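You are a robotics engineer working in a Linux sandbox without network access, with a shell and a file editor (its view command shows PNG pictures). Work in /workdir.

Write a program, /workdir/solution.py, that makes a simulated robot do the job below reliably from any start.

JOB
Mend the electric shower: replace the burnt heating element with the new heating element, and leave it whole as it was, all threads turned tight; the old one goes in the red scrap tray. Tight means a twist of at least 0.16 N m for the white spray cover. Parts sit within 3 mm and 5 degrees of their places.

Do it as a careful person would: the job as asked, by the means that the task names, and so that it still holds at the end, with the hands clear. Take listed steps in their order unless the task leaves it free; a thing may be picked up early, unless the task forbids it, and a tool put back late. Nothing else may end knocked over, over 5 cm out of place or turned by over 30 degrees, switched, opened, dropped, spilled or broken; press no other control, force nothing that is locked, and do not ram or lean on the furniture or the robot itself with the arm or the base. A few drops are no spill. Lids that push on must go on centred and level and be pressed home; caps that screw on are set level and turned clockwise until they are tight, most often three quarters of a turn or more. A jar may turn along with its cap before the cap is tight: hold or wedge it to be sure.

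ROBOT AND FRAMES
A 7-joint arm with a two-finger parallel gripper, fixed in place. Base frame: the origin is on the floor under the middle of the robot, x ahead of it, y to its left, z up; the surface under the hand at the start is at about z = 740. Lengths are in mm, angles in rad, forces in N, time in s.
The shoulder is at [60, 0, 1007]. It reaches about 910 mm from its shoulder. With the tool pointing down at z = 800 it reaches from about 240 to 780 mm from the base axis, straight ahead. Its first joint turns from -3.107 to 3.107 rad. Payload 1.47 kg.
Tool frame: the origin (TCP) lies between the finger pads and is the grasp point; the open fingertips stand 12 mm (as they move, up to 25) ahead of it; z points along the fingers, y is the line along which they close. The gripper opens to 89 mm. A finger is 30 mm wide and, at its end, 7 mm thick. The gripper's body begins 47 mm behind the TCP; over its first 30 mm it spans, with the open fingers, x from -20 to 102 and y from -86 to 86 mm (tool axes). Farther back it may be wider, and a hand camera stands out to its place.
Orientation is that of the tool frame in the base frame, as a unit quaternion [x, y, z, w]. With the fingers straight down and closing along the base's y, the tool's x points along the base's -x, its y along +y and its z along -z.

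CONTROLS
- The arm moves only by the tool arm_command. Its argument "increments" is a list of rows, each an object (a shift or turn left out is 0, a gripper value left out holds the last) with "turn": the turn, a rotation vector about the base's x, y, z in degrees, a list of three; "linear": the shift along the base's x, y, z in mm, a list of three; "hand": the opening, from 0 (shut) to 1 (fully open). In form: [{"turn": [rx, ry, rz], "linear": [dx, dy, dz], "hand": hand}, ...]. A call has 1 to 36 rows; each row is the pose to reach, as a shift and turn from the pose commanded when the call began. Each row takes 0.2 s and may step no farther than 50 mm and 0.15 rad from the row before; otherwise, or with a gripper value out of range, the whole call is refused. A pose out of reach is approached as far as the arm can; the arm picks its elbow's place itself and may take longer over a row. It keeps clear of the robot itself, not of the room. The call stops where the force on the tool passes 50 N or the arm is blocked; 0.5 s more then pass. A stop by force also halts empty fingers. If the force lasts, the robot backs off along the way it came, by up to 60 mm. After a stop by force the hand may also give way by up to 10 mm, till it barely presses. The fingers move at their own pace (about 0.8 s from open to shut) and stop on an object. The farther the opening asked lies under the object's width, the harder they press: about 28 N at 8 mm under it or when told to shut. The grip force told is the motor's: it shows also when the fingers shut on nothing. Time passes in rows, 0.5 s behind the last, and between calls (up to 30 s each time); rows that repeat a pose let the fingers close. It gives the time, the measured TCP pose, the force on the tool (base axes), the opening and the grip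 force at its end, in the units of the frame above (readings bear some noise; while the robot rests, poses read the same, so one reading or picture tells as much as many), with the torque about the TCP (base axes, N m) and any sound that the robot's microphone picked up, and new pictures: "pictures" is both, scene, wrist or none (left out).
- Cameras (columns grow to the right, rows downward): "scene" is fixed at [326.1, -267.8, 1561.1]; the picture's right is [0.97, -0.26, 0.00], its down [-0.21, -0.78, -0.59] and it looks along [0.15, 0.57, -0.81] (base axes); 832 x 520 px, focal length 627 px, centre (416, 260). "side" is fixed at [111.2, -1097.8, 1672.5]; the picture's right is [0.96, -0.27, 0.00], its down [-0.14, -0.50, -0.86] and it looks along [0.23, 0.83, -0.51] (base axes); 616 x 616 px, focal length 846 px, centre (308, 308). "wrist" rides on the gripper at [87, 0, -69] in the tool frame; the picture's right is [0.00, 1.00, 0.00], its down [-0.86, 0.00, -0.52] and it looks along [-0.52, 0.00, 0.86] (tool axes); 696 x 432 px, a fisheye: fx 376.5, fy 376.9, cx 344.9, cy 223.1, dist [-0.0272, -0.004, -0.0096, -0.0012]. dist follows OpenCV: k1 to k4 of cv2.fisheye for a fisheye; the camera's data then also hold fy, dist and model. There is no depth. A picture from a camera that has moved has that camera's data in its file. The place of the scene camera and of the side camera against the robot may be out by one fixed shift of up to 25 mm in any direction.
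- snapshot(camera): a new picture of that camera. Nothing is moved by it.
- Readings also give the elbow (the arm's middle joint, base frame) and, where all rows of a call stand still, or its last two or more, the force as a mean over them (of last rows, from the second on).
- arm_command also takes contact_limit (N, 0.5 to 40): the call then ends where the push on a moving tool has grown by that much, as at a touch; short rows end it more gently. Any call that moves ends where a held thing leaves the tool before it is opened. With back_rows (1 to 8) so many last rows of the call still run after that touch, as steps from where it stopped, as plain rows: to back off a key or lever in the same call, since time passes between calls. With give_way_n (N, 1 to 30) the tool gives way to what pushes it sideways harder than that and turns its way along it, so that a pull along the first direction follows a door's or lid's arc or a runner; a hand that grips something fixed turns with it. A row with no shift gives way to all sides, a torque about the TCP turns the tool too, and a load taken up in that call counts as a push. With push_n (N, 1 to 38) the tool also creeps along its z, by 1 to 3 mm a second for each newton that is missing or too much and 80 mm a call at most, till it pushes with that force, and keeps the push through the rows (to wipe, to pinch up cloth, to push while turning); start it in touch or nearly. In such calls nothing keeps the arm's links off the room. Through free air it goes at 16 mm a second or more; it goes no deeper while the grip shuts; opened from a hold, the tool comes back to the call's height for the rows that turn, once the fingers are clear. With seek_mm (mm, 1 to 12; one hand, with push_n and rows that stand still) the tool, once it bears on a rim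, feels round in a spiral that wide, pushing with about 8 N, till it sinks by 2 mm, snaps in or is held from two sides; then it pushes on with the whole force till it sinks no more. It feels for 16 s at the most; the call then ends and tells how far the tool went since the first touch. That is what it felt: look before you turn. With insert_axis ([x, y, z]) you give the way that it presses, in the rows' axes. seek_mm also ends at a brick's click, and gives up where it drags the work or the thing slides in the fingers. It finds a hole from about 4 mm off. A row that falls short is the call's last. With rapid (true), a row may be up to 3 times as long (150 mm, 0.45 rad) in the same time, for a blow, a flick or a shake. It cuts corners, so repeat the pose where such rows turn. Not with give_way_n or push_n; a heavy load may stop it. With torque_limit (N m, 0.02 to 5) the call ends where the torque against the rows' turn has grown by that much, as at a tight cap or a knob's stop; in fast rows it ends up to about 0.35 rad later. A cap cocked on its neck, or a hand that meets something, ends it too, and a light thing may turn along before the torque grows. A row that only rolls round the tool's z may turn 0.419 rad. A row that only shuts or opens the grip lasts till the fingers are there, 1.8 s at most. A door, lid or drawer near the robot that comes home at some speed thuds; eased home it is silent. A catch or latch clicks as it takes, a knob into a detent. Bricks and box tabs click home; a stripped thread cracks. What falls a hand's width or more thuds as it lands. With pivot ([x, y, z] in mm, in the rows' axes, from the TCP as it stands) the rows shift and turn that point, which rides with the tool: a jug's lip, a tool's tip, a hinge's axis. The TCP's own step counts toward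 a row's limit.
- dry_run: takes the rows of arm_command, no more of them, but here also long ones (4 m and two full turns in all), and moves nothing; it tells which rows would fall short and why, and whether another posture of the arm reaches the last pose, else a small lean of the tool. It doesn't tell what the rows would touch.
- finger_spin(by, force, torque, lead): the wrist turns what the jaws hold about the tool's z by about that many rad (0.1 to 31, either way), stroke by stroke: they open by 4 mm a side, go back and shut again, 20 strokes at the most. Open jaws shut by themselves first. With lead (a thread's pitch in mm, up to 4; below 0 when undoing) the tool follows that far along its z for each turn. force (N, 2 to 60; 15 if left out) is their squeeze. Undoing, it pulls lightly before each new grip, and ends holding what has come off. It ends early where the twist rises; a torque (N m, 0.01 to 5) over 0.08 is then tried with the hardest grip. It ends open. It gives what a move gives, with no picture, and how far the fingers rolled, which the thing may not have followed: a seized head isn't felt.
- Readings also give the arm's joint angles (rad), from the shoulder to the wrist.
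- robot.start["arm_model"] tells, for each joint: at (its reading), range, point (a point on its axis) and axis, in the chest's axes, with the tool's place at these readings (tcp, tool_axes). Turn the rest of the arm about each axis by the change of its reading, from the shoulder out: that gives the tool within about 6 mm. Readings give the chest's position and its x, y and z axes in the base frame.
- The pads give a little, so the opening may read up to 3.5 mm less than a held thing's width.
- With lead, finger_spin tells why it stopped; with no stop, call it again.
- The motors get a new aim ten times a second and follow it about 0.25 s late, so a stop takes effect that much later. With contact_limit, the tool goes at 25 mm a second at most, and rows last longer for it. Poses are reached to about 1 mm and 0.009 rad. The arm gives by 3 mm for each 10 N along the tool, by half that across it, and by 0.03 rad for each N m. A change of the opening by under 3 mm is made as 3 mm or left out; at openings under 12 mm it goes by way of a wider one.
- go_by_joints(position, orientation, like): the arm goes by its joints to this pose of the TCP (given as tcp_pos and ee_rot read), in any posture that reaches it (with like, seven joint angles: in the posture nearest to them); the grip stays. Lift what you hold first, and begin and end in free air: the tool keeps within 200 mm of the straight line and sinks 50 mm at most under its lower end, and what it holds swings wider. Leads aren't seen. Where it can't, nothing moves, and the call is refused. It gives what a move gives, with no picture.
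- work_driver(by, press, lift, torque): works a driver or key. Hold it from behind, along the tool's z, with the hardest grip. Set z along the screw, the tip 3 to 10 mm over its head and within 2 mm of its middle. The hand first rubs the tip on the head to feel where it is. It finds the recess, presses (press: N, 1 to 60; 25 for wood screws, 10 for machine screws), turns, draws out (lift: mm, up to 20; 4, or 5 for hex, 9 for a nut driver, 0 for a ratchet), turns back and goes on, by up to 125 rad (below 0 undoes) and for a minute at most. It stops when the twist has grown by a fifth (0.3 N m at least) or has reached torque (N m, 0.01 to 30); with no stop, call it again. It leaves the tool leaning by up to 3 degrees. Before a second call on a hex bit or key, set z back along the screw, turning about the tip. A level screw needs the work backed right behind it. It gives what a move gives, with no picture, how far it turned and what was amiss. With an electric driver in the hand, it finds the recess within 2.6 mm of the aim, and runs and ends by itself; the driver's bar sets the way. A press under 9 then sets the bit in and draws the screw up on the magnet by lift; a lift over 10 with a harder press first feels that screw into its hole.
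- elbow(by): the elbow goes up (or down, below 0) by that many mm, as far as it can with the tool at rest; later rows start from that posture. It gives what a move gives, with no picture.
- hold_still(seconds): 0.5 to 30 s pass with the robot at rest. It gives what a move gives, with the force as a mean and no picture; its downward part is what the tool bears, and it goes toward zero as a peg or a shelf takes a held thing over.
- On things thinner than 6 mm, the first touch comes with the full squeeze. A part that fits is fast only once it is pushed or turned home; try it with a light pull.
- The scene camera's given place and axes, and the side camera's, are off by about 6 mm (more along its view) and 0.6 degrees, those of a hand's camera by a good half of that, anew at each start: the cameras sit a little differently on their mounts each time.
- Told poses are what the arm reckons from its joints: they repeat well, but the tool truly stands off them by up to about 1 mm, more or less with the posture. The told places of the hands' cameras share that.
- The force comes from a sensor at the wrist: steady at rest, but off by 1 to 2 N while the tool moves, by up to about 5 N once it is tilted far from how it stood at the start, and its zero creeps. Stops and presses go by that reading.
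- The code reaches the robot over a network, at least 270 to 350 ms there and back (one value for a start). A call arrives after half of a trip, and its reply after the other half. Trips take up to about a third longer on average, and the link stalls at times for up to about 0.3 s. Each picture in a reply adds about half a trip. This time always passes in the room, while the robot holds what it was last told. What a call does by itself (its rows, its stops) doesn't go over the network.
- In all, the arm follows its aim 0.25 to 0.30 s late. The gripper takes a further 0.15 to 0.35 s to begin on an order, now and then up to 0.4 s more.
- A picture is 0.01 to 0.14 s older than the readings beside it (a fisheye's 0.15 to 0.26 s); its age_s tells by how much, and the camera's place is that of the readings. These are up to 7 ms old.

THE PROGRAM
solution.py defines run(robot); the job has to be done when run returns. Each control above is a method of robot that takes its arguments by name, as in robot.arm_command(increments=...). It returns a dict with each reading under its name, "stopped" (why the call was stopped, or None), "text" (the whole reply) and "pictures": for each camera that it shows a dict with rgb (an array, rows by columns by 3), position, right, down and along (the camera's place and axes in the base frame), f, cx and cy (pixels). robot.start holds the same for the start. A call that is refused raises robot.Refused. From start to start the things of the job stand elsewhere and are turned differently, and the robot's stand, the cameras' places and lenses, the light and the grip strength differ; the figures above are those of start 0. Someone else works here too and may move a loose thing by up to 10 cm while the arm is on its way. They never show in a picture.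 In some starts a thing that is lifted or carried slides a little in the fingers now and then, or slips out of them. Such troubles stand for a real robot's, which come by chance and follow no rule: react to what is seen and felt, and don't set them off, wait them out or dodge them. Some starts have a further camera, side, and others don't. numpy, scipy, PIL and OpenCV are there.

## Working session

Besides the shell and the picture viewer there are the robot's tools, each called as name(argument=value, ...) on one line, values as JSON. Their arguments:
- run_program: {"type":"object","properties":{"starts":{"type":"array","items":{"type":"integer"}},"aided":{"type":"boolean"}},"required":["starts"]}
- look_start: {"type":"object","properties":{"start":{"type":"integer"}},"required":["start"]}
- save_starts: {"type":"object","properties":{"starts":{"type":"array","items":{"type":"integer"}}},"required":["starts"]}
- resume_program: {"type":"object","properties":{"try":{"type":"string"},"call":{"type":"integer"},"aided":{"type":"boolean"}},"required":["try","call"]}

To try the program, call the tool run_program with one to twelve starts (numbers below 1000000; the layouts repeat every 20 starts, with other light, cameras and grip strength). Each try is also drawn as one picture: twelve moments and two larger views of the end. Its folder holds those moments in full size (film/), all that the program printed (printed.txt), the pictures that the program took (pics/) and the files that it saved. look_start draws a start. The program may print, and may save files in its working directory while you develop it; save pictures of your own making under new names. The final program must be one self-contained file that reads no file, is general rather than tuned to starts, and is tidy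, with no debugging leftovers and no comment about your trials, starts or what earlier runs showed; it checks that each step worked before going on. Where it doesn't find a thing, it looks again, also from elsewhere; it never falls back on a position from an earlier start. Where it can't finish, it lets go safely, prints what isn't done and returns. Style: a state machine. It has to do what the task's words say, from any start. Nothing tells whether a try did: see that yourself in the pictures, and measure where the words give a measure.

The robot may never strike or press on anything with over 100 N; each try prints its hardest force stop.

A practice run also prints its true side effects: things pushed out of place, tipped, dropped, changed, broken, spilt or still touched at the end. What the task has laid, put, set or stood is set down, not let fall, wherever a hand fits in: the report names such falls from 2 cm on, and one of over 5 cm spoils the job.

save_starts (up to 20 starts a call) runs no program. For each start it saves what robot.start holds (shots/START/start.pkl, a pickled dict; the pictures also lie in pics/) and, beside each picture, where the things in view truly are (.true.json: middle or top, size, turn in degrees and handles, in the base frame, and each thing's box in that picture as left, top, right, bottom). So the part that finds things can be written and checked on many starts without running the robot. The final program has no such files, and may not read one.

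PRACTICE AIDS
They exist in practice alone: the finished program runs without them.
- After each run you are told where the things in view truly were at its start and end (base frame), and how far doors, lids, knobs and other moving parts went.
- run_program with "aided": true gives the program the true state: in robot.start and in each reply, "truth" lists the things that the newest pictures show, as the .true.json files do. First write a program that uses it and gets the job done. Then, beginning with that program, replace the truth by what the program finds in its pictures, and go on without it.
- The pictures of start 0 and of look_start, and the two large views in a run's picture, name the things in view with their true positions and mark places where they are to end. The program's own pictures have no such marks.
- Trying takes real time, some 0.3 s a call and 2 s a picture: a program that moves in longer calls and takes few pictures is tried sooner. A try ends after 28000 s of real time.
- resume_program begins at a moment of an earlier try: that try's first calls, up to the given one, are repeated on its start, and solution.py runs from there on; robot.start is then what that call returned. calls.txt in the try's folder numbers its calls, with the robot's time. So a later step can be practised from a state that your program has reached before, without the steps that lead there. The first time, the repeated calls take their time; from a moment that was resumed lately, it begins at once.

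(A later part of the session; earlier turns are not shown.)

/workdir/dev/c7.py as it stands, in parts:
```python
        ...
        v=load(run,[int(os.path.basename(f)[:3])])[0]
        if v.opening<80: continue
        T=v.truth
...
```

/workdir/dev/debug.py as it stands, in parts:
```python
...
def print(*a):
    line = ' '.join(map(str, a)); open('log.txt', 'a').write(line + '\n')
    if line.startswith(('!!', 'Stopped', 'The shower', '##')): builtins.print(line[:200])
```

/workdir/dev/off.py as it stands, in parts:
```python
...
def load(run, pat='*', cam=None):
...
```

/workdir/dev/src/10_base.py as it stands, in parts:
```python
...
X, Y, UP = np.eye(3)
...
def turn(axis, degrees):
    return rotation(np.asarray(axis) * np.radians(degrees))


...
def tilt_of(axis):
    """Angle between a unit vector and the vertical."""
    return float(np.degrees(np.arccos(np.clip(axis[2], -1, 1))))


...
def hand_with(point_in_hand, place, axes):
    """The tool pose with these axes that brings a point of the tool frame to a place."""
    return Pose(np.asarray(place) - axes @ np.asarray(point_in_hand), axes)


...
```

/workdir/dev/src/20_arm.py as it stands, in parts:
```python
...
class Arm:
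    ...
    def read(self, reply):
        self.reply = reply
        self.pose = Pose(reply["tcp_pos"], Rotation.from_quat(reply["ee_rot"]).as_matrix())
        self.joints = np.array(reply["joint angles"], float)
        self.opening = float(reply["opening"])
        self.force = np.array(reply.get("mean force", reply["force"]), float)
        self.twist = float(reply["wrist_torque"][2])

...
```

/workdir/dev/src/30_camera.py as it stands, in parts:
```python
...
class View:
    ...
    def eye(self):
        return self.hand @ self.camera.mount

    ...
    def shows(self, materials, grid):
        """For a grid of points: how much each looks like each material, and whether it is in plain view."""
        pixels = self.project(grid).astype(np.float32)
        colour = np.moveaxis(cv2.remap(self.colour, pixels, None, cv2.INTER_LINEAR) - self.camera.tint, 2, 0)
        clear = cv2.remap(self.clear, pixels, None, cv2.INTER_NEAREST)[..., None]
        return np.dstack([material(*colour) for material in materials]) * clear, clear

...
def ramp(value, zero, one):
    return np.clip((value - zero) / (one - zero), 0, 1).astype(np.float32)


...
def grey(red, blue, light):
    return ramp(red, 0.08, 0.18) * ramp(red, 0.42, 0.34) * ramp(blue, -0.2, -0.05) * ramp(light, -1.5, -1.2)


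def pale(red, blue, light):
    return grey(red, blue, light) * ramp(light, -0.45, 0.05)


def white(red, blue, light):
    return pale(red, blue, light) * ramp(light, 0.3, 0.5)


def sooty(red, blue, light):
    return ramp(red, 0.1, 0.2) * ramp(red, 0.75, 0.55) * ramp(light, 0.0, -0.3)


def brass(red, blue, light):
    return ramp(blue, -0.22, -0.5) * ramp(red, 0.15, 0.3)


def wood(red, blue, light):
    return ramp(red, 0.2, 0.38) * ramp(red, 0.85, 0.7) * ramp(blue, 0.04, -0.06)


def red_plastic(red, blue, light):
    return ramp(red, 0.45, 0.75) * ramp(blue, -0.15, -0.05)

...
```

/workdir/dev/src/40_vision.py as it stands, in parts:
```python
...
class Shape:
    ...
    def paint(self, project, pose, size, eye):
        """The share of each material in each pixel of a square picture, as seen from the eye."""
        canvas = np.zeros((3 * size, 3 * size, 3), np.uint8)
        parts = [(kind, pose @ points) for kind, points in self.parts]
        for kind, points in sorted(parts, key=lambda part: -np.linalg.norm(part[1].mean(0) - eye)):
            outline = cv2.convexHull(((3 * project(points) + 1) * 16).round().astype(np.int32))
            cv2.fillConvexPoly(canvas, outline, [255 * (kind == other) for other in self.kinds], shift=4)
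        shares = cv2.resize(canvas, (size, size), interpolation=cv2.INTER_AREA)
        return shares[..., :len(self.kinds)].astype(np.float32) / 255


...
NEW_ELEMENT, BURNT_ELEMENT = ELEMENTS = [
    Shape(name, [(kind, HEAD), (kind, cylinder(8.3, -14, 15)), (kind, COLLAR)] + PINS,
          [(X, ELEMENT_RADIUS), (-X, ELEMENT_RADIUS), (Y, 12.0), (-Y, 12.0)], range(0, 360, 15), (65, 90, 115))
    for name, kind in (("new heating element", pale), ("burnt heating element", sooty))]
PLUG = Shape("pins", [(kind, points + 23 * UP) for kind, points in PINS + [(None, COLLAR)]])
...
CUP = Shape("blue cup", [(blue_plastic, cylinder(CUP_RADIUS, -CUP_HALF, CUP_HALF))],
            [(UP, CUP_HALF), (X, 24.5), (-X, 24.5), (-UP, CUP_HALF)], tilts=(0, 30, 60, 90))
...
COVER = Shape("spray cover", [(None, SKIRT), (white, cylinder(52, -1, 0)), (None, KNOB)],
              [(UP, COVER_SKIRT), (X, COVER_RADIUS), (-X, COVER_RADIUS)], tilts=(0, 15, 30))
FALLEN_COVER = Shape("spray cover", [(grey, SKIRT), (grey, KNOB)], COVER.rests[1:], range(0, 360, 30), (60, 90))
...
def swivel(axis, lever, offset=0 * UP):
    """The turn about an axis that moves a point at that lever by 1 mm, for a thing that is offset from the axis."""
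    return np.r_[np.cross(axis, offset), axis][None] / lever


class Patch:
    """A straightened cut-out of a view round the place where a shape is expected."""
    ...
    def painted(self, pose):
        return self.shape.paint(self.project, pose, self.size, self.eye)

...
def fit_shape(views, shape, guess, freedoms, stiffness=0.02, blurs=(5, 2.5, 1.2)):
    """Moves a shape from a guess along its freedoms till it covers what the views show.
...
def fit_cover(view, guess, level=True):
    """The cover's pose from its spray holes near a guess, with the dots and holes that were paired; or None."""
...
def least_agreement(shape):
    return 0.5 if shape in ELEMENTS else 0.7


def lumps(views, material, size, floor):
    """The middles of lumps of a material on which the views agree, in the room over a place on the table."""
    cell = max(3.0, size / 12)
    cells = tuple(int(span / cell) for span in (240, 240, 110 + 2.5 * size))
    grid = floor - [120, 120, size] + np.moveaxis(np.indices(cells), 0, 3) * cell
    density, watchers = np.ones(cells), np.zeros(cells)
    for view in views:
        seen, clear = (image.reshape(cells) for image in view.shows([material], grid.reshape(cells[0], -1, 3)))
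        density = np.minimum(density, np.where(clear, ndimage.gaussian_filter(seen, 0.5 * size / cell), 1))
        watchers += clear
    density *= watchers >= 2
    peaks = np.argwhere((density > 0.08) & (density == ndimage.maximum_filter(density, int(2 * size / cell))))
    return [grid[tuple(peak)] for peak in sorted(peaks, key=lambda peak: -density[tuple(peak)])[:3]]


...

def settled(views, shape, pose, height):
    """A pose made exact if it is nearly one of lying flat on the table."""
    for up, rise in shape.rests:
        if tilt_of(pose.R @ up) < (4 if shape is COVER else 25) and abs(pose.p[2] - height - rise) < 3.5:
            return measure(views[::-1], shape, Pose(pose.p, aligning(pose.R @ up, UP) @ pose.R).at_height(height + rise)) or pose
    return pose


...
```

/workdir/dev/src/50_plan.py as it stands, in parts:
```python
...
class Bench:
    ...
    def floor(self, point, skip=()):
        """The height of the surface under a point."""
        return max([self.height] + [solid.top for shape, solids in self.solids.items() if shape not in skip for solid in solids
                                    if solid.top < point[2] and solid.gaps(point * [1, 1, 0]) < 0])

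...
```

View /workdir/tmp/a.png

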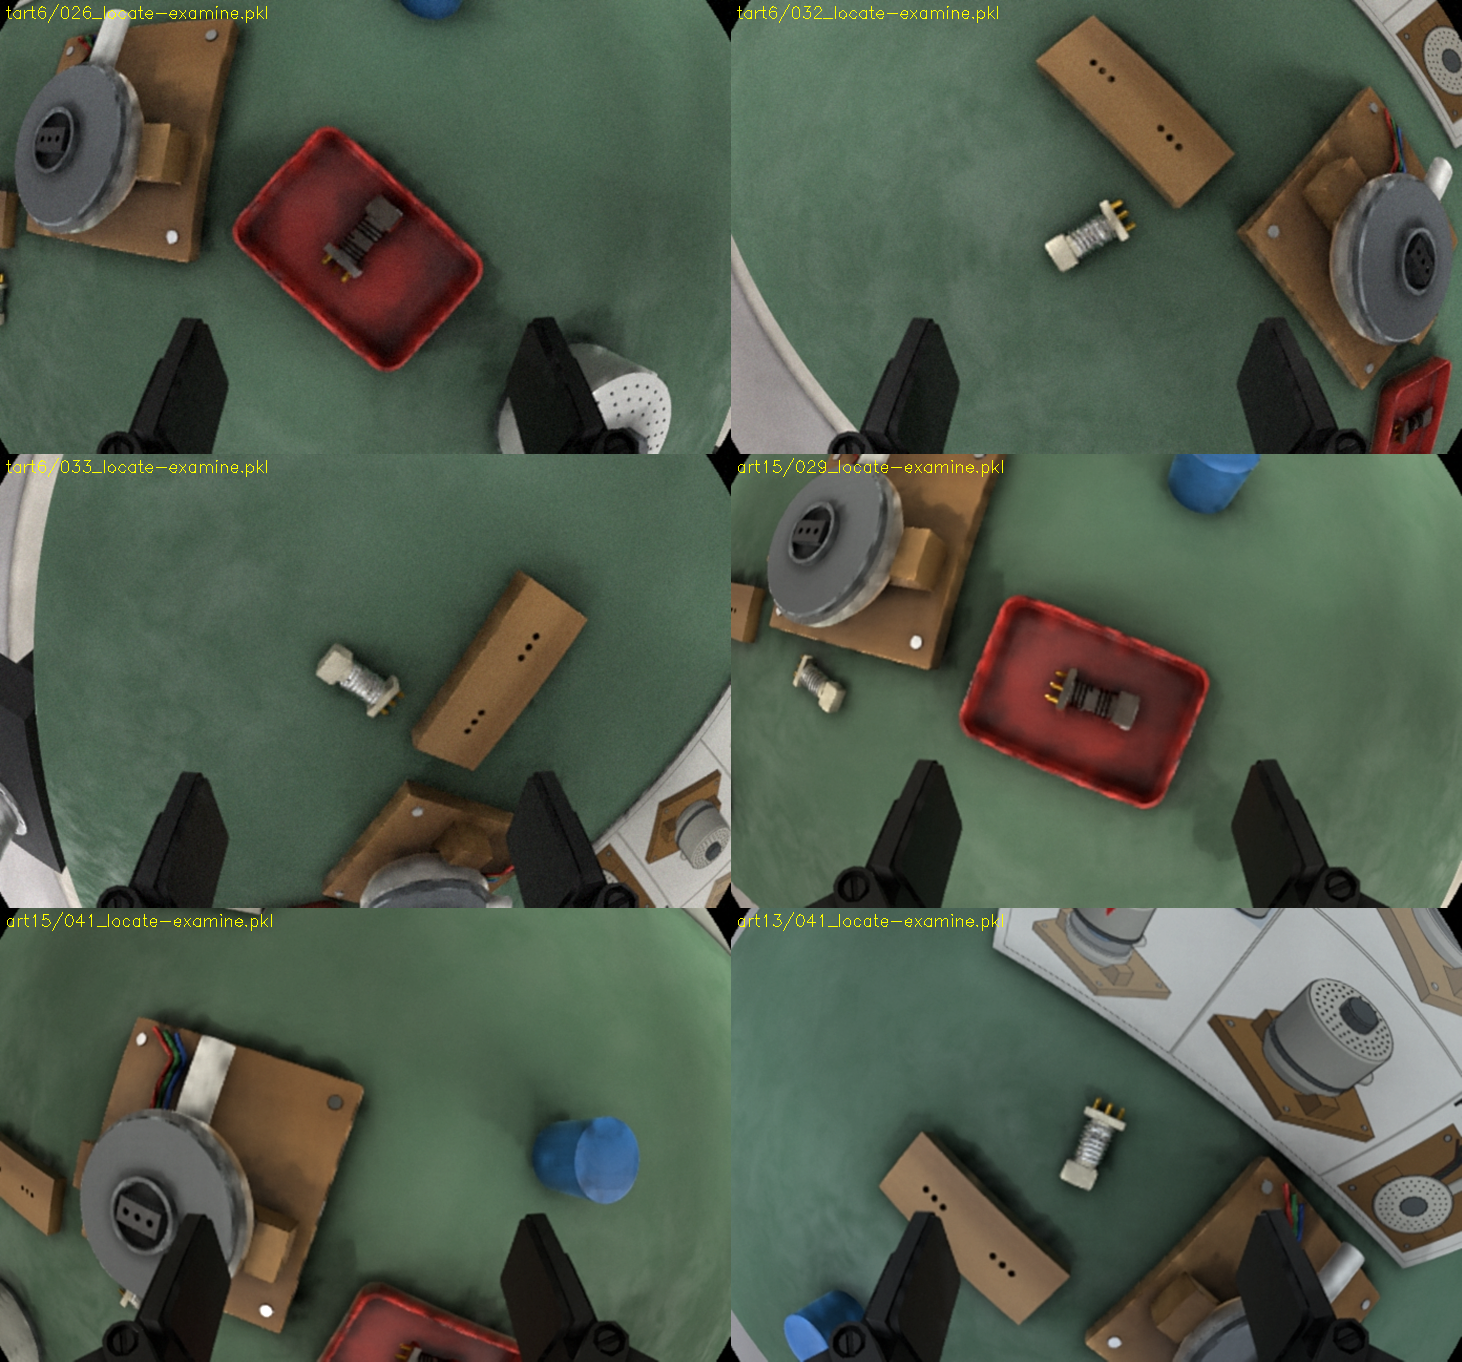

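```bash
cd /workdir/dev; sed -i "s/if v.opening<80/if v.d['opening']<80/" c7.py; time python3 c7.py
```

```text
{'pin': 210, 'wood': 1076, 'tray': 1526, 'bhead': 69, 'bcoil': 109, 'nhead': 259, 'ncoil': 434, 'plate': 1211, 'table': 0}
real	0m28.146s
user	0m27.374s
sys	0m0.335s
```

View /workdir/tmp/a.png

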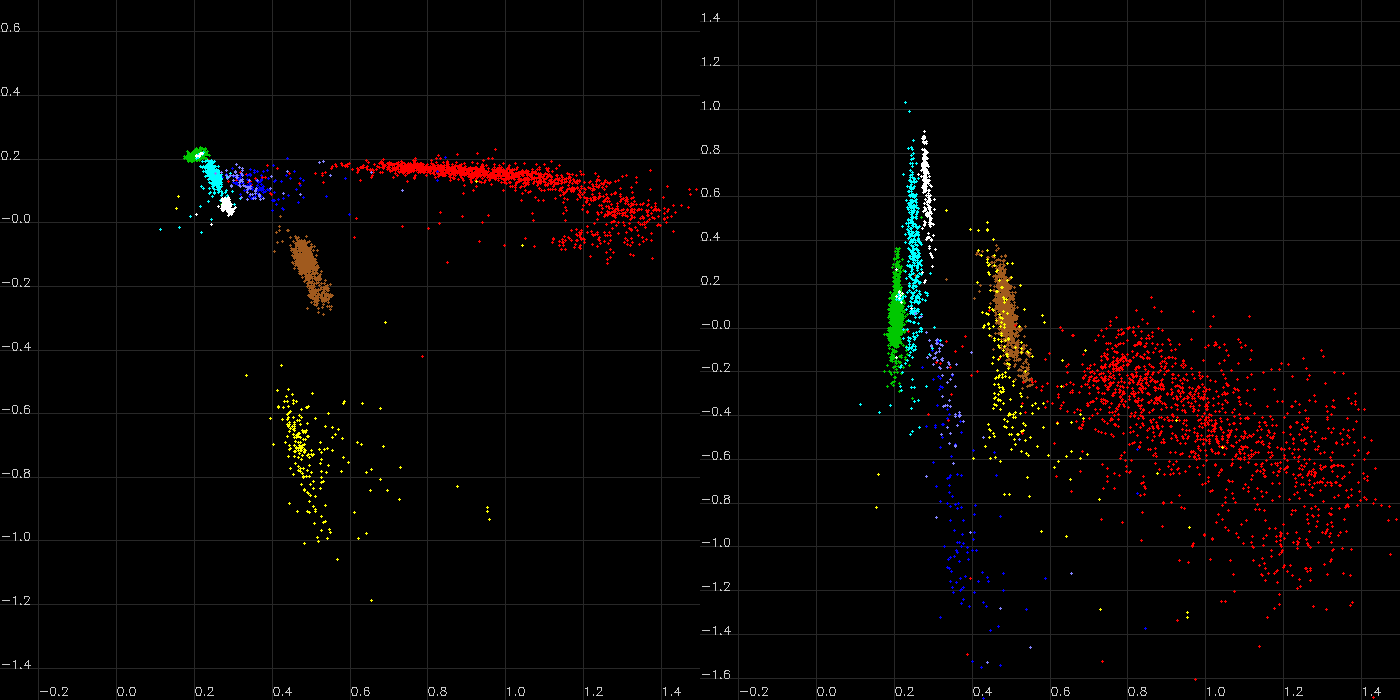

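```bash
cd /workdir/dev; python3 - <<'E'
import re
p='src/30_camera.py'; s=open(p).read()
a=s.index('def pale('); b=s.index('def wood(')
s=s[:a]+'''def white(red, blue, light):
    return grey(red, blue, light) * ramp(light, 0.3, 0.5)


def ceramic(red, blue, light):
    return grey(red, blue, light) * ramp(red - blue, 0.01, 0.07) * ramp(light, -0.35, 0.05)


def sooty(red, blue, light):
    return (ramp(red, 0.1, 0.2) * ramp(red, 0.62, 0.5) * ramp(blue, -0.08, 0.0)
            * ramp(red - blue, 0.02, 0.08) * ramp(light, 0.3, 0.05))


def brass(red, blue, light):
    return ramp(blue, -0.28, -0.5) * ramp(red, 0.15, 0.3)


'''+s[b:]
open(p,'w').write(s)
p='src/40_vision.py'; s=open(p).read()
s=s.replace('("new heating element", pale)','("new heating element", ceramic)')
a=s.index('def lumps('); b=s.index('def settled(')
s=s[:a]+'''def lumps(views, shape, floor):
    """The places, in the room over a spot of the table, at which the views show all materials of a shape."""
    cell = shape.radius / 7
    cells = tuple(int(span / cell) for span in (240, 240, 110 + 2 * shape.radius))
    grid = floor - [120, 120, 0] + np.moveaxis(np.indices(cells), 0, 3) * cell
    evidence, watchers = np.zeros((2, *cells))
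    for view in views:
        seen, clear = (image.reshape(*cells, -1) for image in view.shows(shape.kinds, grid.reshape(cells[0], -1, 3)))
        seen, clear = (ndimage.gaussian_filter(image.astype(np.float32), (3, 3, 3, 0), mode="nearest") for image in (seen, clear))
        evidence += np.log(seen / (clear + 1e-3) + 1e-3).mean(3) * clear[..., 0]
        watchers += clear[..., 0]
    density = np.exp(evidence / (watchers + 1e-3)) * (watchers > 1.5)
    peaks = np.argwhere((density > 0.025) & (density == ndimage.maximum_filter(density, 9)))
    return [grid[tuple(peak)] for peak in sorted(peaks, key=lambda peak: -density[tuple(peak)])[:3]]


def recognise(views, shape, floor):
    """The pose of a part that lies in any way near a place on the table, or None."""
    mark = np.mean([np.vstack([points for kind, points in shape.parts if kind is each]).mean(0) for each in shape.kinds], axis=0)
    rolls = (0, 90) if shape in ELEMENTS else (0,)
    attitudes = [turn(UP, heading) @ turn(Y, -tilt) @ turn(UP, roll)
                 for tilt in shape.tilts for heading in range(0, 360 if tilt else 1, 15) for roll in rolls]
    for middle in lumps(views, shape, floor):
        patches = [Patch(view, shape, middle, margin=30.0) for view in views]

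        def mismatch(pose, blur=4.0):
            return sum(np.square(patch.mismatch(pose, blur)).sum() for patch in patches)

        guesses = sorted((hand_with(mark, middle, axes) for axes in attitudes), key=mismatch)
        fits = []
        for guess in guesses[:3]:
            swivels = [swivel(axis, shape.radius) for axis in guess.R.T[:1 + len(rolls)]]
            fits.append(fit_shape(views, shape, guess, np.vstack([np.eye(6)[:3]] + swivels)))
        pose, agreement = min(fits, key=lambda fit: mismatch(fit[0], 1.5))
        if shape is COVER:
            found = fit_cover(views[0], pose, level=False)
            pose, agreement = (found[0], 1.0) if found else (pose, 0.0)
        if agreement > least_agreement(shape):
            return settled(views, shape, pose, floor[2])
    return None


'''+s[b:]
open(p,'w').write(s)
E
cat > r1.py <<'E'
from off import *
import off
G=off.__dict__
NAMES = {'blue cup': 'blue chamber cup', 'spray cover': 'white spray cover'}
_fs=fit_shape; LOG=[]
def fs(views,shape,*a,**k):
    r=_fs(views,shape,*a,**k); ps=[Patch(v,shape,r[0].p) for v in views]
    per=[]
    for i in range(len(shape.kinds)):
        n=d=0
        for p in ps:
            pa=p.painted(r[0]); near=ndimage.maximum_filter(pa.max(2),2*int(4/p.scale)+1)*p.clear[...,0]
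            n+=(np.minimum(pa,p.seen)[...,i]*near).sum(); d+=(np.maximum(pa,p.seen)[...,i]*near).sum()
        per.append(round(n/max(d,1),2))
    LOG.append((round(r[1],2),per)); return r
G['fit_shape']=fs
def triples(run):
    fs=sorted(glob.glob(f'/workdir/runs/{run}/[0-9]*.pkl')); i=0
    while i+2<len(fs):
        if all('examine' in f for f in fs[i:i+3]):
            ds=[pickle.load(open(f,'rb')) for f in fs[i:i+3]]
            if all(d['floor'] is not None and np.allclose(d['floor'],ds[0]['floor']) for d in ds) and 'scrap-' not in fs[i]:
                yield [int(os.path.basename(f)[:3]) for f in fs[i:i+3]]; i+=3; continue
        i+=1
if __name__=='__main__':
  for run in sys.argv[1:]:
    for idx in triples(run):
        vs=load(run,idx); floor=vs[0].d['floor']; T={}
        for v in vs: T.update(v.truth)
        for shape in {'b':[BURNT_ELEMENT,NEW_ELEMENT],'n':[NEW_ELEMENT,BURNT_ELEMENT],'s':[COVER,FALLEN_COVER]}.get(vs[0].d['part'][0] if 'cup' not in vs[0].d['part'] else 'c',[CUP]):
            t=T.get(NAMES.get(shape.name,shape.name)); LOG.clear(); t0=time.time()
            L=lumps(vs,shape,floor); r=recognise(vs,shape,floor); dt=time.time()-t0
            near=t and np.abs(np.array(t['centre'])-floor)[:2].max()<110
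            if r is None and not near and not L: continue
            c=r and r@([0,0,-29.5] if 'cover' in shape.name else [0,0,0])
            print(run,idx[0],shape.name[:5],'near' if near else 'far ','lumps',len(L),t and L and (L[0]-t['centre']).round(), 'None' if r is None else ('err',t and (c-t['centre']).round(1),'tilt %.0f/%s'%(tilt_of(r.R[:,2]),t and t['tilt'])),max(LOG[:3] or [0]),LOG[-1:], '%.1fs'%dt)
E
time python3 r1.py 036_start6 036_start9 036_start13 036_start15 036_start7 2>&1 | sed 's/np.float32//g; s/np.float64//g; s/array//g' | cut -c1-190
```

```text
036_start6 20 burnt near lumps 2 [-16.   7.  -9.] ('err', ([-1.6, -0.4, -0.9]), 'tilt 90/90') (0.7, [(0.71), (0.51)]) [(0.66, [(0.71), (0.18)])] 2.9s
036_start6 20 new h far  lumps 2 [  -1. -462.   55.] ('err', ([  28.1, -473.5,   79.9]), 'tilt 69/90') (0.59, [(0.6), (0.0)]) [(0.59, [(0.6), (0.0)])] 3.2s
036_start6 26 burnt near lumps 2 [-17.   7. -13.] ('err', ([-1.9, -0.8, -3.9]), 'tilt 90/90') (0.71, [(0.72), (0.58)]) [(0.68, [(0.7), (0.45)])] 3.2s
036_start6 26 new h far  lumps 2 [ -20. -462.   46.] ('err', ([  -0.3, -471.7,   61.5]), 'tilt 91/90') (0.6, [(0.61), (0.0)]) [(0.6, [(0.61), (0.0)])] 2.9s
036_start6 29 burnt far  lumps 3 [-20.  -1. -13.] ('err', ([-2.1, -3.3, -1.2]), 'tilt 79/90') (0.64, [(0.68), (0.18)]) [(0.64, [(0.67), (0.18)])] 1.9s
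036_start6 29 new h far  lumps 3 [ 269. -123.  152.] ('err', ([ 210. , -149.8,   32.6]), 'tilt 83/90') (0.43, [(0.46), (0.0)]) [(0.68, [(0.73), (0.0)])] 8.6s
036_start6 32 new h near lumps 3 [15. -7. -9.] ('err', ([-1.4, -1.4,  0.1]), 'tilt 90/90') (0.8, [(0.82), (0.54)]) [(0.79, [(0.82), (0.54)])] 3.0s
036_start6 32 burnt far  lumps 3 [-84. 339. -13.] ('err', ([ 12.6, 226.8,  28.3]), 'tilt 111/90') (0.22, [(0.24), (0.07)]) [(0.58, [(0.61), (0.0)])] 5.3s
036_start6 35 new h far  lumps 2 [14. -8.  4.] ('err', ([-2.1, -0.6,  0.1]), 'tilt 90/90') (0.71, [(0.74), (0.49)]) [(0.68, [(0.73), (0.43)])] 2.3s
036_start6 35 burnt far  lumps 1 [-85. 334.  -4.] None (0.48, [(0.55), (0.0)]) [(0.42, [(0.51), (0.0)])] 2.0s
036_start6 41 blue  near lumps 3 [-0.  1. -9.] ('err', ([-1.2, -1.6,  0.1]), 'tilt 0/0') (0.93, [(0.93)]) [(0.92, [(0.92)])] 1.7s
036_start6 45 blue  near lumps 3 [ -4.   1. -25.] ('err', ([-0.9, -1. ,  0.1]), 'tilt 0/0') (0.93, [(0.93)]) [(0.93, [(0.93)])] 1.5s
036_start9 20 burnt near lumps 1 [-0. 15. -6.] ('err', ([ 0.6, -0.8,  3. ]), 'tilt 82/90') (0.67, [(0.68), (0.59)]) [(0.67, [(0.68), (0.59)])] 2.8s
036_start9 20 new h far  lumps 1 [  84. -291.   -7.] None (0.09, [(0.1), (0.01)]) [(0.09, [(0.1), (0.0)])] 2.4s
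036_start9 26 burnt near lumps 2 [-0. 13. -2.] ('err', ([ 0.2, -0.2,  1.3]), 'tilt 90/90') (0.66, [(0.66), (0.58)]) [(0.61, [(0.64), (0.21)])] 2.8s
036_start9 29 burnt far  lumps 1 [-102.  304.   -6.] None (0.41, [(0.41), (0.36)]) [(0.41, [(0.41), (0.36)])] 2.6s
036_start9 29 new h near lumps 2 [-18.   2.  -7.] ('err', ([-0.4,  1. ,  2.3]), 'tilt 90/90') (0.68, [(0.69), (0.53)]) [(0.67, [(0.69), (0.48)])] 2.7s
036_start9 32 burnt far  lumps 1 [-103.  308.  -11.] None (0.4, [(0.43), (0.0)]) [(0.4, [(0.43), (0.0)])] 2.0s
036_start9 32 new h near lumps 3 [-19.   2.  -7.] ('err', ([-0.1,  1.7,  5.3]), 'tilt 90/90') (0.68, [(0.7), (0.48)]) [(0.64, [(0.67), (0.25)])] 2.2s
036_start9 35 burnt far  lumps 1 [-106.  308.  -11.] None (0.39, [(0.41), (0.0)]) [(0.37, [(0.39), (0.08)])] 2.1s
036_start9 35 new h near lumps 3 [-18.   2.  -7.] ('err', ([-0.1,  1.7,  4.1]), 'tilt 88/90') (0.69, [(0.71), (0.43)]) [(0.69, [(0.71), (0.43)])] 2.3s
036_start9 38 burnt far  lumps 1 [-106.  307.  -11.] None (0.45, [(0.48), (0.04)]) [(0.42, [(0.47), (0.01)])] 2.2s
036_start9 38 new h near lumps 3 [-18.   1.  -7.] ('err', ([-0.3,  1.3,  2.3]), 'tilt 90/90') (0.68, [(0.7), (0.47)]) [(0.68, [(0.7), (0.44)])] 2.4s
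036_start9 41 burnt far  lumps 1 [-102.  307.  -11.] None (0.39, [(0.41), (0.0)]) [(0.34, [(0.36), (0.01)])] 2.2s
036_start9 41 new h near lumps 3 [-18.   1.  -7.] ('err', ([0.4, 1.6, 5.3]), 'tilt 90/90') (0.7, [(0.73), (0.41)]) [(0.66, [(0.7), (0.25)])] 2.2s
036_start9 44 burnt far  lumps 1 [-105.  308.  -11.] None (0.41, [(0.45), (0.0)]) [(0.41, [(0.44), (0.05)])] 2.1s
036_start9 44 new h near lumps 3 [-17.   2.  -7.] ('err', ([-0.5,  1.3,  2.3]), 'tilt 90/90') (0.67, [(0.7), (0.45)]) [(0.68, [(0.7), (0.47)])] 2.2s
036_start9 47 burnt far  lumps 1 [-102.  308.  -11.] None (0.36, [(0.39), (0.0)]) [(0.35, [(0.38), (0.0)])] 1.9s
036_start9 47 new h near lumps 3 [-18.   2.  -7.] ('err', ([-0.1,  1.1,  3.6]), 'tilt 88/90') (0.7, [(0.73), (0.44)]) [(0.7, [(0.73), (0.44)])] 2.0s
036_start9 50 burnt far  lumps 1 [-104.  306.  -11.] None (0.39, [(0.43), (0.0)]) [(0.36, [(0.38), (0.06)])] 1.9s
036_start9 50 new h near lumps 3 [-20.  -0.  -7.] ('err', ([0. , 1.2, 5.3]), 'tilt 90/90') (0.72, [(0.74), (0.44)]) [(0.68, [(0.71), (0.28)])] 2.0s
036_start13 20 burnt near lumps 1 [ -4. -14.   2.] ('err', ([ 0. , -1.1,  1.2]), 'tilt 90/90') (0.57, [(0.6), (0.15)]) [(0.55, [(0.58), (0.15)])] 3.0s
036_start13 20 new h far  lumps 2 [-191. -375.    6.] ('err', ([-293.1, -239.3,  125.7]), 'tilt 73/90') (0.27, [(0.27), (0.17)]) [(0.67, [(0.68), (0.0)])] 6.3s
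036_start13 26 burnt far  lumps 3 [204. 300. 120.] None (0.16, [(0.17), (0.06)]) [(0.24, [(0.25), (0.11)])] 9.5s
036_start13 26 new h near lumps 3 [ 17. -73. 154.] ('err', ([0.2, 0.3, 2.2]), 'tilt 90/90') (0.4, [(0.45), (0.03)]) [(0.76, [(0.78), (0.4)])] 12.6s
036_start13 29 burnt far  lumps 2 [162. 136. -11.] None (0.4, [(0.41), (0.19)]) [(0.27, [(0.3), (0.0)])] 7.4s
036_start13 29 new h far  lumps 3 [  81. -156.  137.] ('err', ([  89.2, -171.1,  156.8]), 'tilt 76/90') (0.57, [(0.59), (0.02)]) [(0.57, [(0.59), (0.02)])] 5.8s
036_start13 32 burnt far  lumps 1 [ -5. -12.   6.] ('err', ([-4. , -2. ,  2.3]), 'tilt 69/90') (0.59, [(0.6), (0.13)]) [(0.59, [(0.6), (0.12)])] 2.2s
036_start13 32 new h far  lumps 3 [  41. -186.  137.] ('err', ([  43.3, -185.6,  126.2]), 'tilt 98/90') (0.52, [(0.53), (0.0)]) [(0.45, [(0.46), (0.0)])] 5.0s
036_start13 35 burnt far  lumps 1 [258. 285.  91.] None (0.24, [(0.27), (0.01)]) [(0.24, [(0.27), (0.01)])] 2.9s
036_start13 35 new h far  lumps 3 [ 58. -75. 107.] ('err', ([ 78.2, -73.8, 129.2]), 'tilt 51/90') (0.54, [(0.56), (0.0)]) [(0.51, [(0.55), (0.02)])] 3.6s
036_start13 38 burnt near lumps 2 [ -4. -19. -11.] ('err', ([ 0. , -1.1, -1.8]), 'tilt 90/90') (0.67, [(0.69), (0.54)]) [(0.66, [(0.68), (0.38)])] 3.1s
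036_start13 38 new h far  lumps 3 [-191. -375.    2.] ('err', ([-169.8, -245.5,  120.1]), 'tilt 52/90') (0.12, [(0.1), (0.27)]) [(0.54, [(0.56), (0.0)])] 7.1s
036_start13 41 new h near lumps 3 [114. -94.  69.] ('err', ([ 98.9, -64.6, 119.8]), 'tilt 56/90') (0.53, [(0.55), (0.02)]) [(0.5, [(0.52), (0.0)])] 3.6s
036_start13 41 burnt far  lumps 3 None ('err', None, 'tilt 21/None') (0.67, [(0.68), (0.0)]) [(0.67, [(0.68), (0.0)])] 2.9s
036_start13 44 new h far  lumps 3 [ 63. -83.  95.] ('err', ([ 79.5, -63.6, 104.4]), 'tilt 17/90') (0.54, [(0.55), (0.02)]) [(0.54, [(0.55), (0.02)])] 3.1s
036_start13 48 new h far  lumps 3 [ 59. -83.  99.] ('err', ([ 79.2, -64.6, 103.2]), 'tilt 27/90') (0.52, [(0.54), (0.01)]) [(0.52, [(0.54), (0.01)])] 2.9s
036_start13 55 new h near lumps 3 [115. -93.  65.] ('err', ([ 87.1, -47.1, 134.5]), 'tilt 31/90') (0.53, [(0.53), (0.03)]) [(0.53, [(0.53), (0.02)])] 4.0s
036_start13 55 burnt far  lumps 3 None ('err', None, 'tilt 71/None') (0.57, [(0.59), (0.08)]) [(0.56, [(0.59), (0.09)])] 2.7s
036_start13 59 new h near lumps 1 [-0. 15. -7.] ('err', ([-0.3,  0.2,  2.2]), 'tilt 90/90') (0.79, [(0.81), (0.45)]) [(0.78, [(0.81), (0.44)])] 3.0s
036_start13 59 burnt far  lumps 1 [182. -40. -11.] None (0.32, [(0.36), (0.0)]) [(0.31, [(0.36), (0.0)])] 2.5s
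036_start13 65 new h near lumps 1 [ 2. 17. -7.] ('err', ([-0.6,  0.1,  2.2]), 'tilt 90/90') (0.78, [(0.8), (0.51)]) [(0.78, [(0.8), (0.5)])] 2.7s
036_start13 65 burnt far  lumps 1 [188. -38. -11.] None (0.25, [(0.29), (0.0)]) [(0.23, [(0.26), (0.03)])] 2.6s
036_start13 68 new h far  lumps 3 [ 512. -249.  154.] ('err', ([ 444.4, -216.1,  147.7]), 'tilt 121/90') (0.57, [(0.55), (0.0)]) [(0.57, [(0.55), (0.0)])] 2.4s
036_start13 71 new h near lumps 1 [-0. 15. -7.] ('err', ([0. , 0.1, 2.2]), 'tilt 90/90') (0.79, [(0.82), (0.43)]) [(0.78, [(0.81), (0.45)])] 2.8s
036_start13 71 burnt far  lumps 1 [186. -40.  -7.] None (0.3, [(0.34), (0.01)]) [(0.28, [(0.31), (0.01)])] 2.4s
036_start13 77 new h near lumps 1 [ 4. 15.  2.] ('err', ([-0.4,  0.4,  2.2]), 'tilt 90/90') (0.76, [(0.79), (0.44)]) [(0.76, [(0.79), (0.46)])] 3.0s
036_start13 77 burnt far  lumps 1 [186. -40.  -7.] None (0.31, [(0.34), (0.0)]) [(0.3, [(0.34), (0.0)])] 2.5s
036_start13 80 new h far  lumps 3 [ 512. -259.  154.] ('err', ([ 445.8, -228. ,  147.3]), 'tilt 119/90') (0.54, [(0.53), (0.0)]) [(0.53, [(0.53), (0.0)])] 2.5s
036_start13 83 new h near lumps 1 [-0. 19. -7.] ('err', ([-1. ,  0.2,  2. ]), 'tilt 89/90') (0.7, [(0.75), (0.14)]) [(0.7, [(0.75), (0.14)])] 2.6s
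036_start13 83 burnt far  lumps 1 [182. -40. -11.] None (0.33, [(0.38), (0.0)]) [(0.31, [(0.36), (0.02)])] 2.4s
036_start13 89 new h near lumps 1 [-0. 17. -7.] ('err', ([-0.3,  0.1,  2.2]), 'tilt 90/90') (0.79, [(0.82), (0.49)]) [(0.79, [(0.81), (0.48)])] 3.0s
036_start13 89 burnt far  lumps 1 [186. -38. -11.] None (0.27, [(0.3), (0.05)]) [(0.27, [(0.3), (0.05)])] 2.5s
036_start13 92 new h far  lumps 3 [ 512. -257.  154.] ('err', ([ 445.8, -223.4,  146.2]), 'tilt 129/90') (0.55, [(0.54), (0.0)]) [(0.55, [(0.54), (0.0)])] 2.7s
036_start13 97 new h near lumps 1 [-0. 19. -7.] ('err', ([-1.6,  0.4,  1.7]), 'tilt 88/90') (0.7, [(0.74), (0.17)]) [(0.7, [(0.74), (0.17)])] 2.8s
036_start13 97 burnt far  lumps 1 [186. -40.  -7.] None (0.31, [(0.35), (0.0)]) [(0.27, [(0.31), (0.0)])] 2.6s
036_start13 103 new h near lumps 1 [ 2. 17. -7.] ('err', ([-0.4,  0.2,  2.2]), 'tilt 90/90') (0.79, [(0.81), (0.46)]) [(0.79, [(0.81), (0.49)])] 2.8s
036_start13 103 burnt far  lumps 1 [188. -38. -11.] None (0.25, [(0.28), (0.03)]) [(0.25, [(0.28), (0.03)])] 2.3s
036_start13 106 new h far  lumps 3 [ 512. -242.  154.] ('err', ([ 445.5, -214.2,  148. ]), 'tilt 114/90') (0.54, [(0.53), (0.0)]) [(0.54, [(0.53), (0.0)])] 2.7s
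036_start13 109 new h near lumps 1 [-0. 19. -7.] ('err', ([-1.2,  0.2,  1.5]), 'tilt 90/90') (0.72, [(0.77), (0.17)]) [(0.72, [(0.76), (0.17)])] 2.7s
036_start13 109 burnt far  lumps 1 [186. -40. -11.] None (0.3, [(0.34), (0.0)]) [(0.27, [(0.3), (0.0)])] 2.5s
036_start13 115 new h near lumps 1 [ 2. 17. -7.] ('err', ([-0.5,  0.4,  2.2]), 'tilt 90/90') (0.77, [(0.79), (0.49)]) [(0.77, [(0.79), (0.51)])] 2.9s
036_start13 115 burnt far  lumps 1 [188. -38. -11.] None (0.33, [(0.38), (0.0)]) [(0.33, [(0.38), (0.0)])] 2.5s
036_start13 118 new h far  lumps 3 [ 512. -251.  154.] ('err', ([ 446.5, -216.3,  149.1]), 'tilt 110/90') (0.51, [(0.52), (0.0)]) [(0.5, [(0.5), (0.0)])] 2.2s
036_start13 123 new h near lumps 1 [-0. 19. -3.] ('err', ([-1.3,  0.4,  2.1]), 'tilt 88/90') (0.69, [(0.74), (0.16)]) [(0.69, [(0.74), (0.16)])] 2.5s
036_start13 123 burnt far  lumps 1 [186. -40.  -7.] None (0.33, [(0.38), (0.0)]) [(0.3, [(0.33), (0.0)])] 2.5s
036_start13 129 new h near lumps 2 [ 2. 15. -7.] ('err', ([-0.6,  0.2,  2.2]), 'tilt 90/90') (0.8, [(0.82), (0.54)]) [(0.79, [(0.81), (0.53)])] 2.9s
036_start13 129 burnt far  lumps 1 [188. -40. -11.] None (0.33, [(0.38), (0.0)]) [(0.33, [(0.38), (0.0)])] 2.4s
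036_start13 132 new h far  lumps 3 [ 512. -259.  154.] ('err', ([ 448.9, -224.4,  145.4]), 'tilt 133/90') (0.55, [(0.54), (0.0)]) [(0.54, [(0.53), (0.0)])] 2.5s
036_start13 135 new h near lumps 1 [-0. 15. -7.] ('err', ([-0.5,  0.3,  2.2]), 'tilt 90/90') (0.8, [(0.83), (0.47)]) [(0.8, [(0.83), (0.49)])] 2.9s
036_start13 135 burnt far  lumps 1 [182. -40.  -7.] None (0.28, [(0.32), (0.0)]) [(0.28, [(0.32), (0.0)])] 2.6s
036_start13 141 new h near lumps 1 [-0. 17. -7.] ('err', ([-0.4, -0.1,  2.2]), 'tilt 90/90') (0.8, [(0.83), (0.51)]) [(0.8, [(0.82), (0.53)])] 2.9s
036_start13 141 burnt far  lumps 1 [182. -38. -11.] None (0.23, [(0.26), (0.04)]) [(0.23, [(0.26), (0.04)])] 2.6s
036_start13 144 new h far  lumps 3 [ 512. -248.  154.] ('err', ([ 446.9, -217.7,  146.4]), 'tilt 118/90') (0.56, [(0.55), (0.0)]) [(0.56, [(0.55), (0.0)])] 2.4s
036_start13 147 new h far  lumps 3 [ 512. -186.  154.] ('err', ([ 444.5, -156.6,  144.6]), 'tilt 134/90') (0.55, [(0.56), (0.0)]) [(0.51, [(0.52), (0.0)])] 2.4s
036_start13 150 new h far  lumps 3 [124. 315.  57.] ('err', ([133. , 301.5,  72.8]), 'tilt 89/90') (0.56, [(0.57), (0.0)]) [(0.56, [(0.57), (0.0)])] 3.5s
036_start13 150 burnt far  lumps 3 [289. 298.  32.] None (0.39, [(0.42), (0.04)]) [(0.37, [(0.41), (0.01)])] 11.2s
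036_start13 153 new h far  lumps 3 [126. 316.  57.] ('err', ([121.5, 298.4,  87.1]), 'tilt 87/90') (0.57, [(0.59), (0.0)]) [(0.57, [(0.58), (0.0)])] 3.6s
036_start13 153 burnt far  lumps 3 None ('err', None, 'tilt 46/None') (0.51, [(0.55), (0.06)]) [(0.46, [(0.51), (0.0)])] 2.6s
036_start13 156 new h far  lumps 3 [129. 318.  52.] ('err', ([132.8, 302.7,  83.3]), 'tilt 54/90') (0.58, [(0.58), (0.0)]) [(0.57, [(0.58), (0.0)])] 3.4s
036_start13 156 burnt far  lumps 3 None None (0.48, [(0.52), (0.05)]) [(0.2, [(0.21), (0.0)])] 10.6s
036_start13 159 new h far  lumps 3 [124. 316.  57.] ('err', ([128.9, 303.7,  83.5]), 'tilt 69/90') (0.57, [(0.58), (0.0)]) [(0.57, [(0.58), (0.0)])] 3.8s
036_start13 159 burnt far  lumps 3 None ('err', None, 'tilt 52/None') (0.52, [(0.55), (0.09)]) [(0.49, [(0.53), (0.03)])] 2.7s
036_start13 162 new h far  lumps 3 [124. 316.  57.] ('err', ([131.7, 303.3,  84. ]), 'tilt 54/90') (0.57, [(0.59), (0.0)]) [(0.57, [(0.58), (0.0)])] 3.8s
036_start13 162 burnt far  lumps 3 None ('err', None, 'tilt 25/None') (0.51, [(0.54), (0.09)]) [(0.43, [(0.47), (0.05)])] 2.9s
036_start15 20 burnt near lumps 1 [ 1. 16. -2.] ('err', ([-0.7, -0.3, -1.8]), 'tilt 90/90') (0.67, [(0.69), (0.54)]) [(0.65, [(0.67), (0.5)])] 2.9s
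036_start15 20 new h far  lumps 1 [  40. -191.   10.] None (0.13, [(0.15), (0.04)]) [(0.13, [(0.14), (0.03)])] 2.7s
036_start15 26 burnt far  lumps 3 [-34. 222. -11.] None (0.25, [(0.27), (0.15)]) [(0.28, [(0.31), (0.0)])] 7.3s
036_start15 26 new h near lumps 3 [ 5. 15. -7.] ('err', ([-0.9, -0.6,  2.2]), 'tilt 90/90') (0.75, [(0.76), (0.62)]) [(0.74, [(0.76), (0.53)])] 2.4s
036_start15 29 burnt near lumps 2 [ -2.  15. -11.] ('err', ([-1. , -0.2, -1.8]), 'tilt 90/90') (0.68, [(0.69), (0.5)]) [(0.66, [(0.67), (0.46)])] 2.9s
036_start15 29 new h far  lumps 1 [  37. -187.   -7.] None (0.12, [(0.12), (0.08)]) [(0.12, [(0.12), (0.08)])] 2.4s
036_start15 32 burnt far  lumps 3 [ 2. 16.  6.] ('err', ([-0.8, -0.7,  2.6]), 'tilt 95/90') (0.56, [(0.61), (0.17)]) [(0.56, [(0.61), (0.17)])] 1.5s
036_start15 32 new h far  lumps 3 [  41. -191.   10.] ('err', ([-3.8,  0.8,  1.2]), 'tilt 85/90') (0.24, [(0.26), (0.0)]) [(0.69, [(0.72), (0.33)])] 3.0s
036_start15 35 burnt far  lumps 1 [ 2. 16.  6.] ('err', ([-2.2, -3.1, -1.8]), 'tilt 90/90') (0.59, [(0.61), (0.44)]) [(0.58, [(0.6), (0.41)])] 1.8s
036_start15 35 new h far  lumps 3 [  41. -191.   10.] ('err', ([-1.9,  0.1,  2.2]), 'tilt 90/90') (0.26, [(0.28), (0.0)]) [(0.69, [(0.72), (0.37)])] 3.5s
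036_start15 41 burnt far  lumps 3 [10. 16. 19.] ('err', ([-3. , -1.8,  3.1]), 'tilt 81/90') (0.57, [(0.62), (0.25)]) [(0.57, [(0.62), (0.25)])] 2.4s
036_start15 41 new h far  lumps 3 [112. -72.  36.] ('err', ([279.2, -87.8, 154. ]), 'tilt 79/90') (0.26, [(0.29), (0.02)]) [(0.56, [(0.58), (0.01)])] 10.4s
036_start15 44 burnt far  lumps 3 [ -2.  10. -11.] ('err', ([-2.1, -3.1, -1.8]), 'tilt 90/90') (0.63, [(0.65), (0.46)]) [(0.61, [(0.63), (0.43)])] 1.9s
036_start15 44 new h far  lumps 3 [  37. -197.   -7.] ('err', ([-3.6,  0.8,  1.5]), 'tilt 86/90') (0.1, [(0.11), (0.0)]) [(0.67, [(0.71), (0.24)])] 3.1s
036_start15 47 burnt far  lumps 3 [ -2.  10. -11.] ('err', ([-2.6, -2.6, -1.8]), 'tilt 90/90') (0.64, [(0.66), (0.48)]) [(0.62, [(0.64), (0.44)])] 1.8s
036_start15 47 new h far  lumps 3 [  37. -197.   -7.] ('err', ([-2.6,  0.7,  2.6]), 'tilt 89/90') (0.24, [(0.26), (0.0)]) [(0.68, [(0.71), (0.3)])] 3.1s
036_start15 53 burnt far  lumps 3 [12. 14. 19.] None (0.43, [(0.51), (0.0)]) [(0.24, [(0.26), (0.0)])] 7.2s
036_start15 53 new h far  lumps 3 [114. -74.  40.] None (0.33, [(0.36), (0.02)]) [(0.24, [(0.26), (0.0)])] 6.9s
036_start15 56 burnt far  lumps 2 [-34. 222. -11.] None (0.27, [(0.29), (0.17)]) [(0.34, [(0.36), (0.0)])] 4.7s
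036_start15 56 new h near lumps 3 [ 1. 15. -7.] ('err', ([-0.9, -0.1,  2.2]), 'tilt 90/90') (0.76, [(0.77), (0.62)]) [(0.75, [(0.77), (0.56)])] 2.2s
036_start7 20 burnt near lumps 2 [ 6. 12. -2.] ('err', ([-1.8, -0.2, -1. ]), 'tilt 90/90') (0.68, [(0.69), (0.54)]) [(0.66, [(0.68), (0.46)])] 3.1s
036_start7 20 new h far  lumps 2 [ -51. -297.    2.] None (0.06, [(0.06), (0.06)]) [(0.09, [(0.09), (0.03)])] 6.4s
036_start7 23 new h near lumps 3 [-19.  -1.  -6.] ('err', ([-1.1, -0.4,  3. ]), 'tilt 90/90') (0.76, [(0.78), (0.59)]) [(0.76, [(0.78), (0.58)])] 2.9s
036_start7 23 burnt far  lumps 3 [ 43. 313. -10.] None (0.32, [(0.34), (0.14)]) [(0.19, [(0.21), (0.02)])] 9.9s
036_start7 27 new h near lumps 3 [15. -0. -2.] ('err', ([-0.7,  0.3,  3. ]), 'tilt 90/90') (0.85, [(0.87), (0.6)]) [(0.84, [(0.86), (0.59)])] 3.1s
036_start7 27 burnt far  lumps 1 None None (0.2, [(0.23), (0.0)]) [(0.2, [(0.23), (0.0)])] 2.6s
real	6m58.665s
user	10m28.574s
sys	0m1.609s
```

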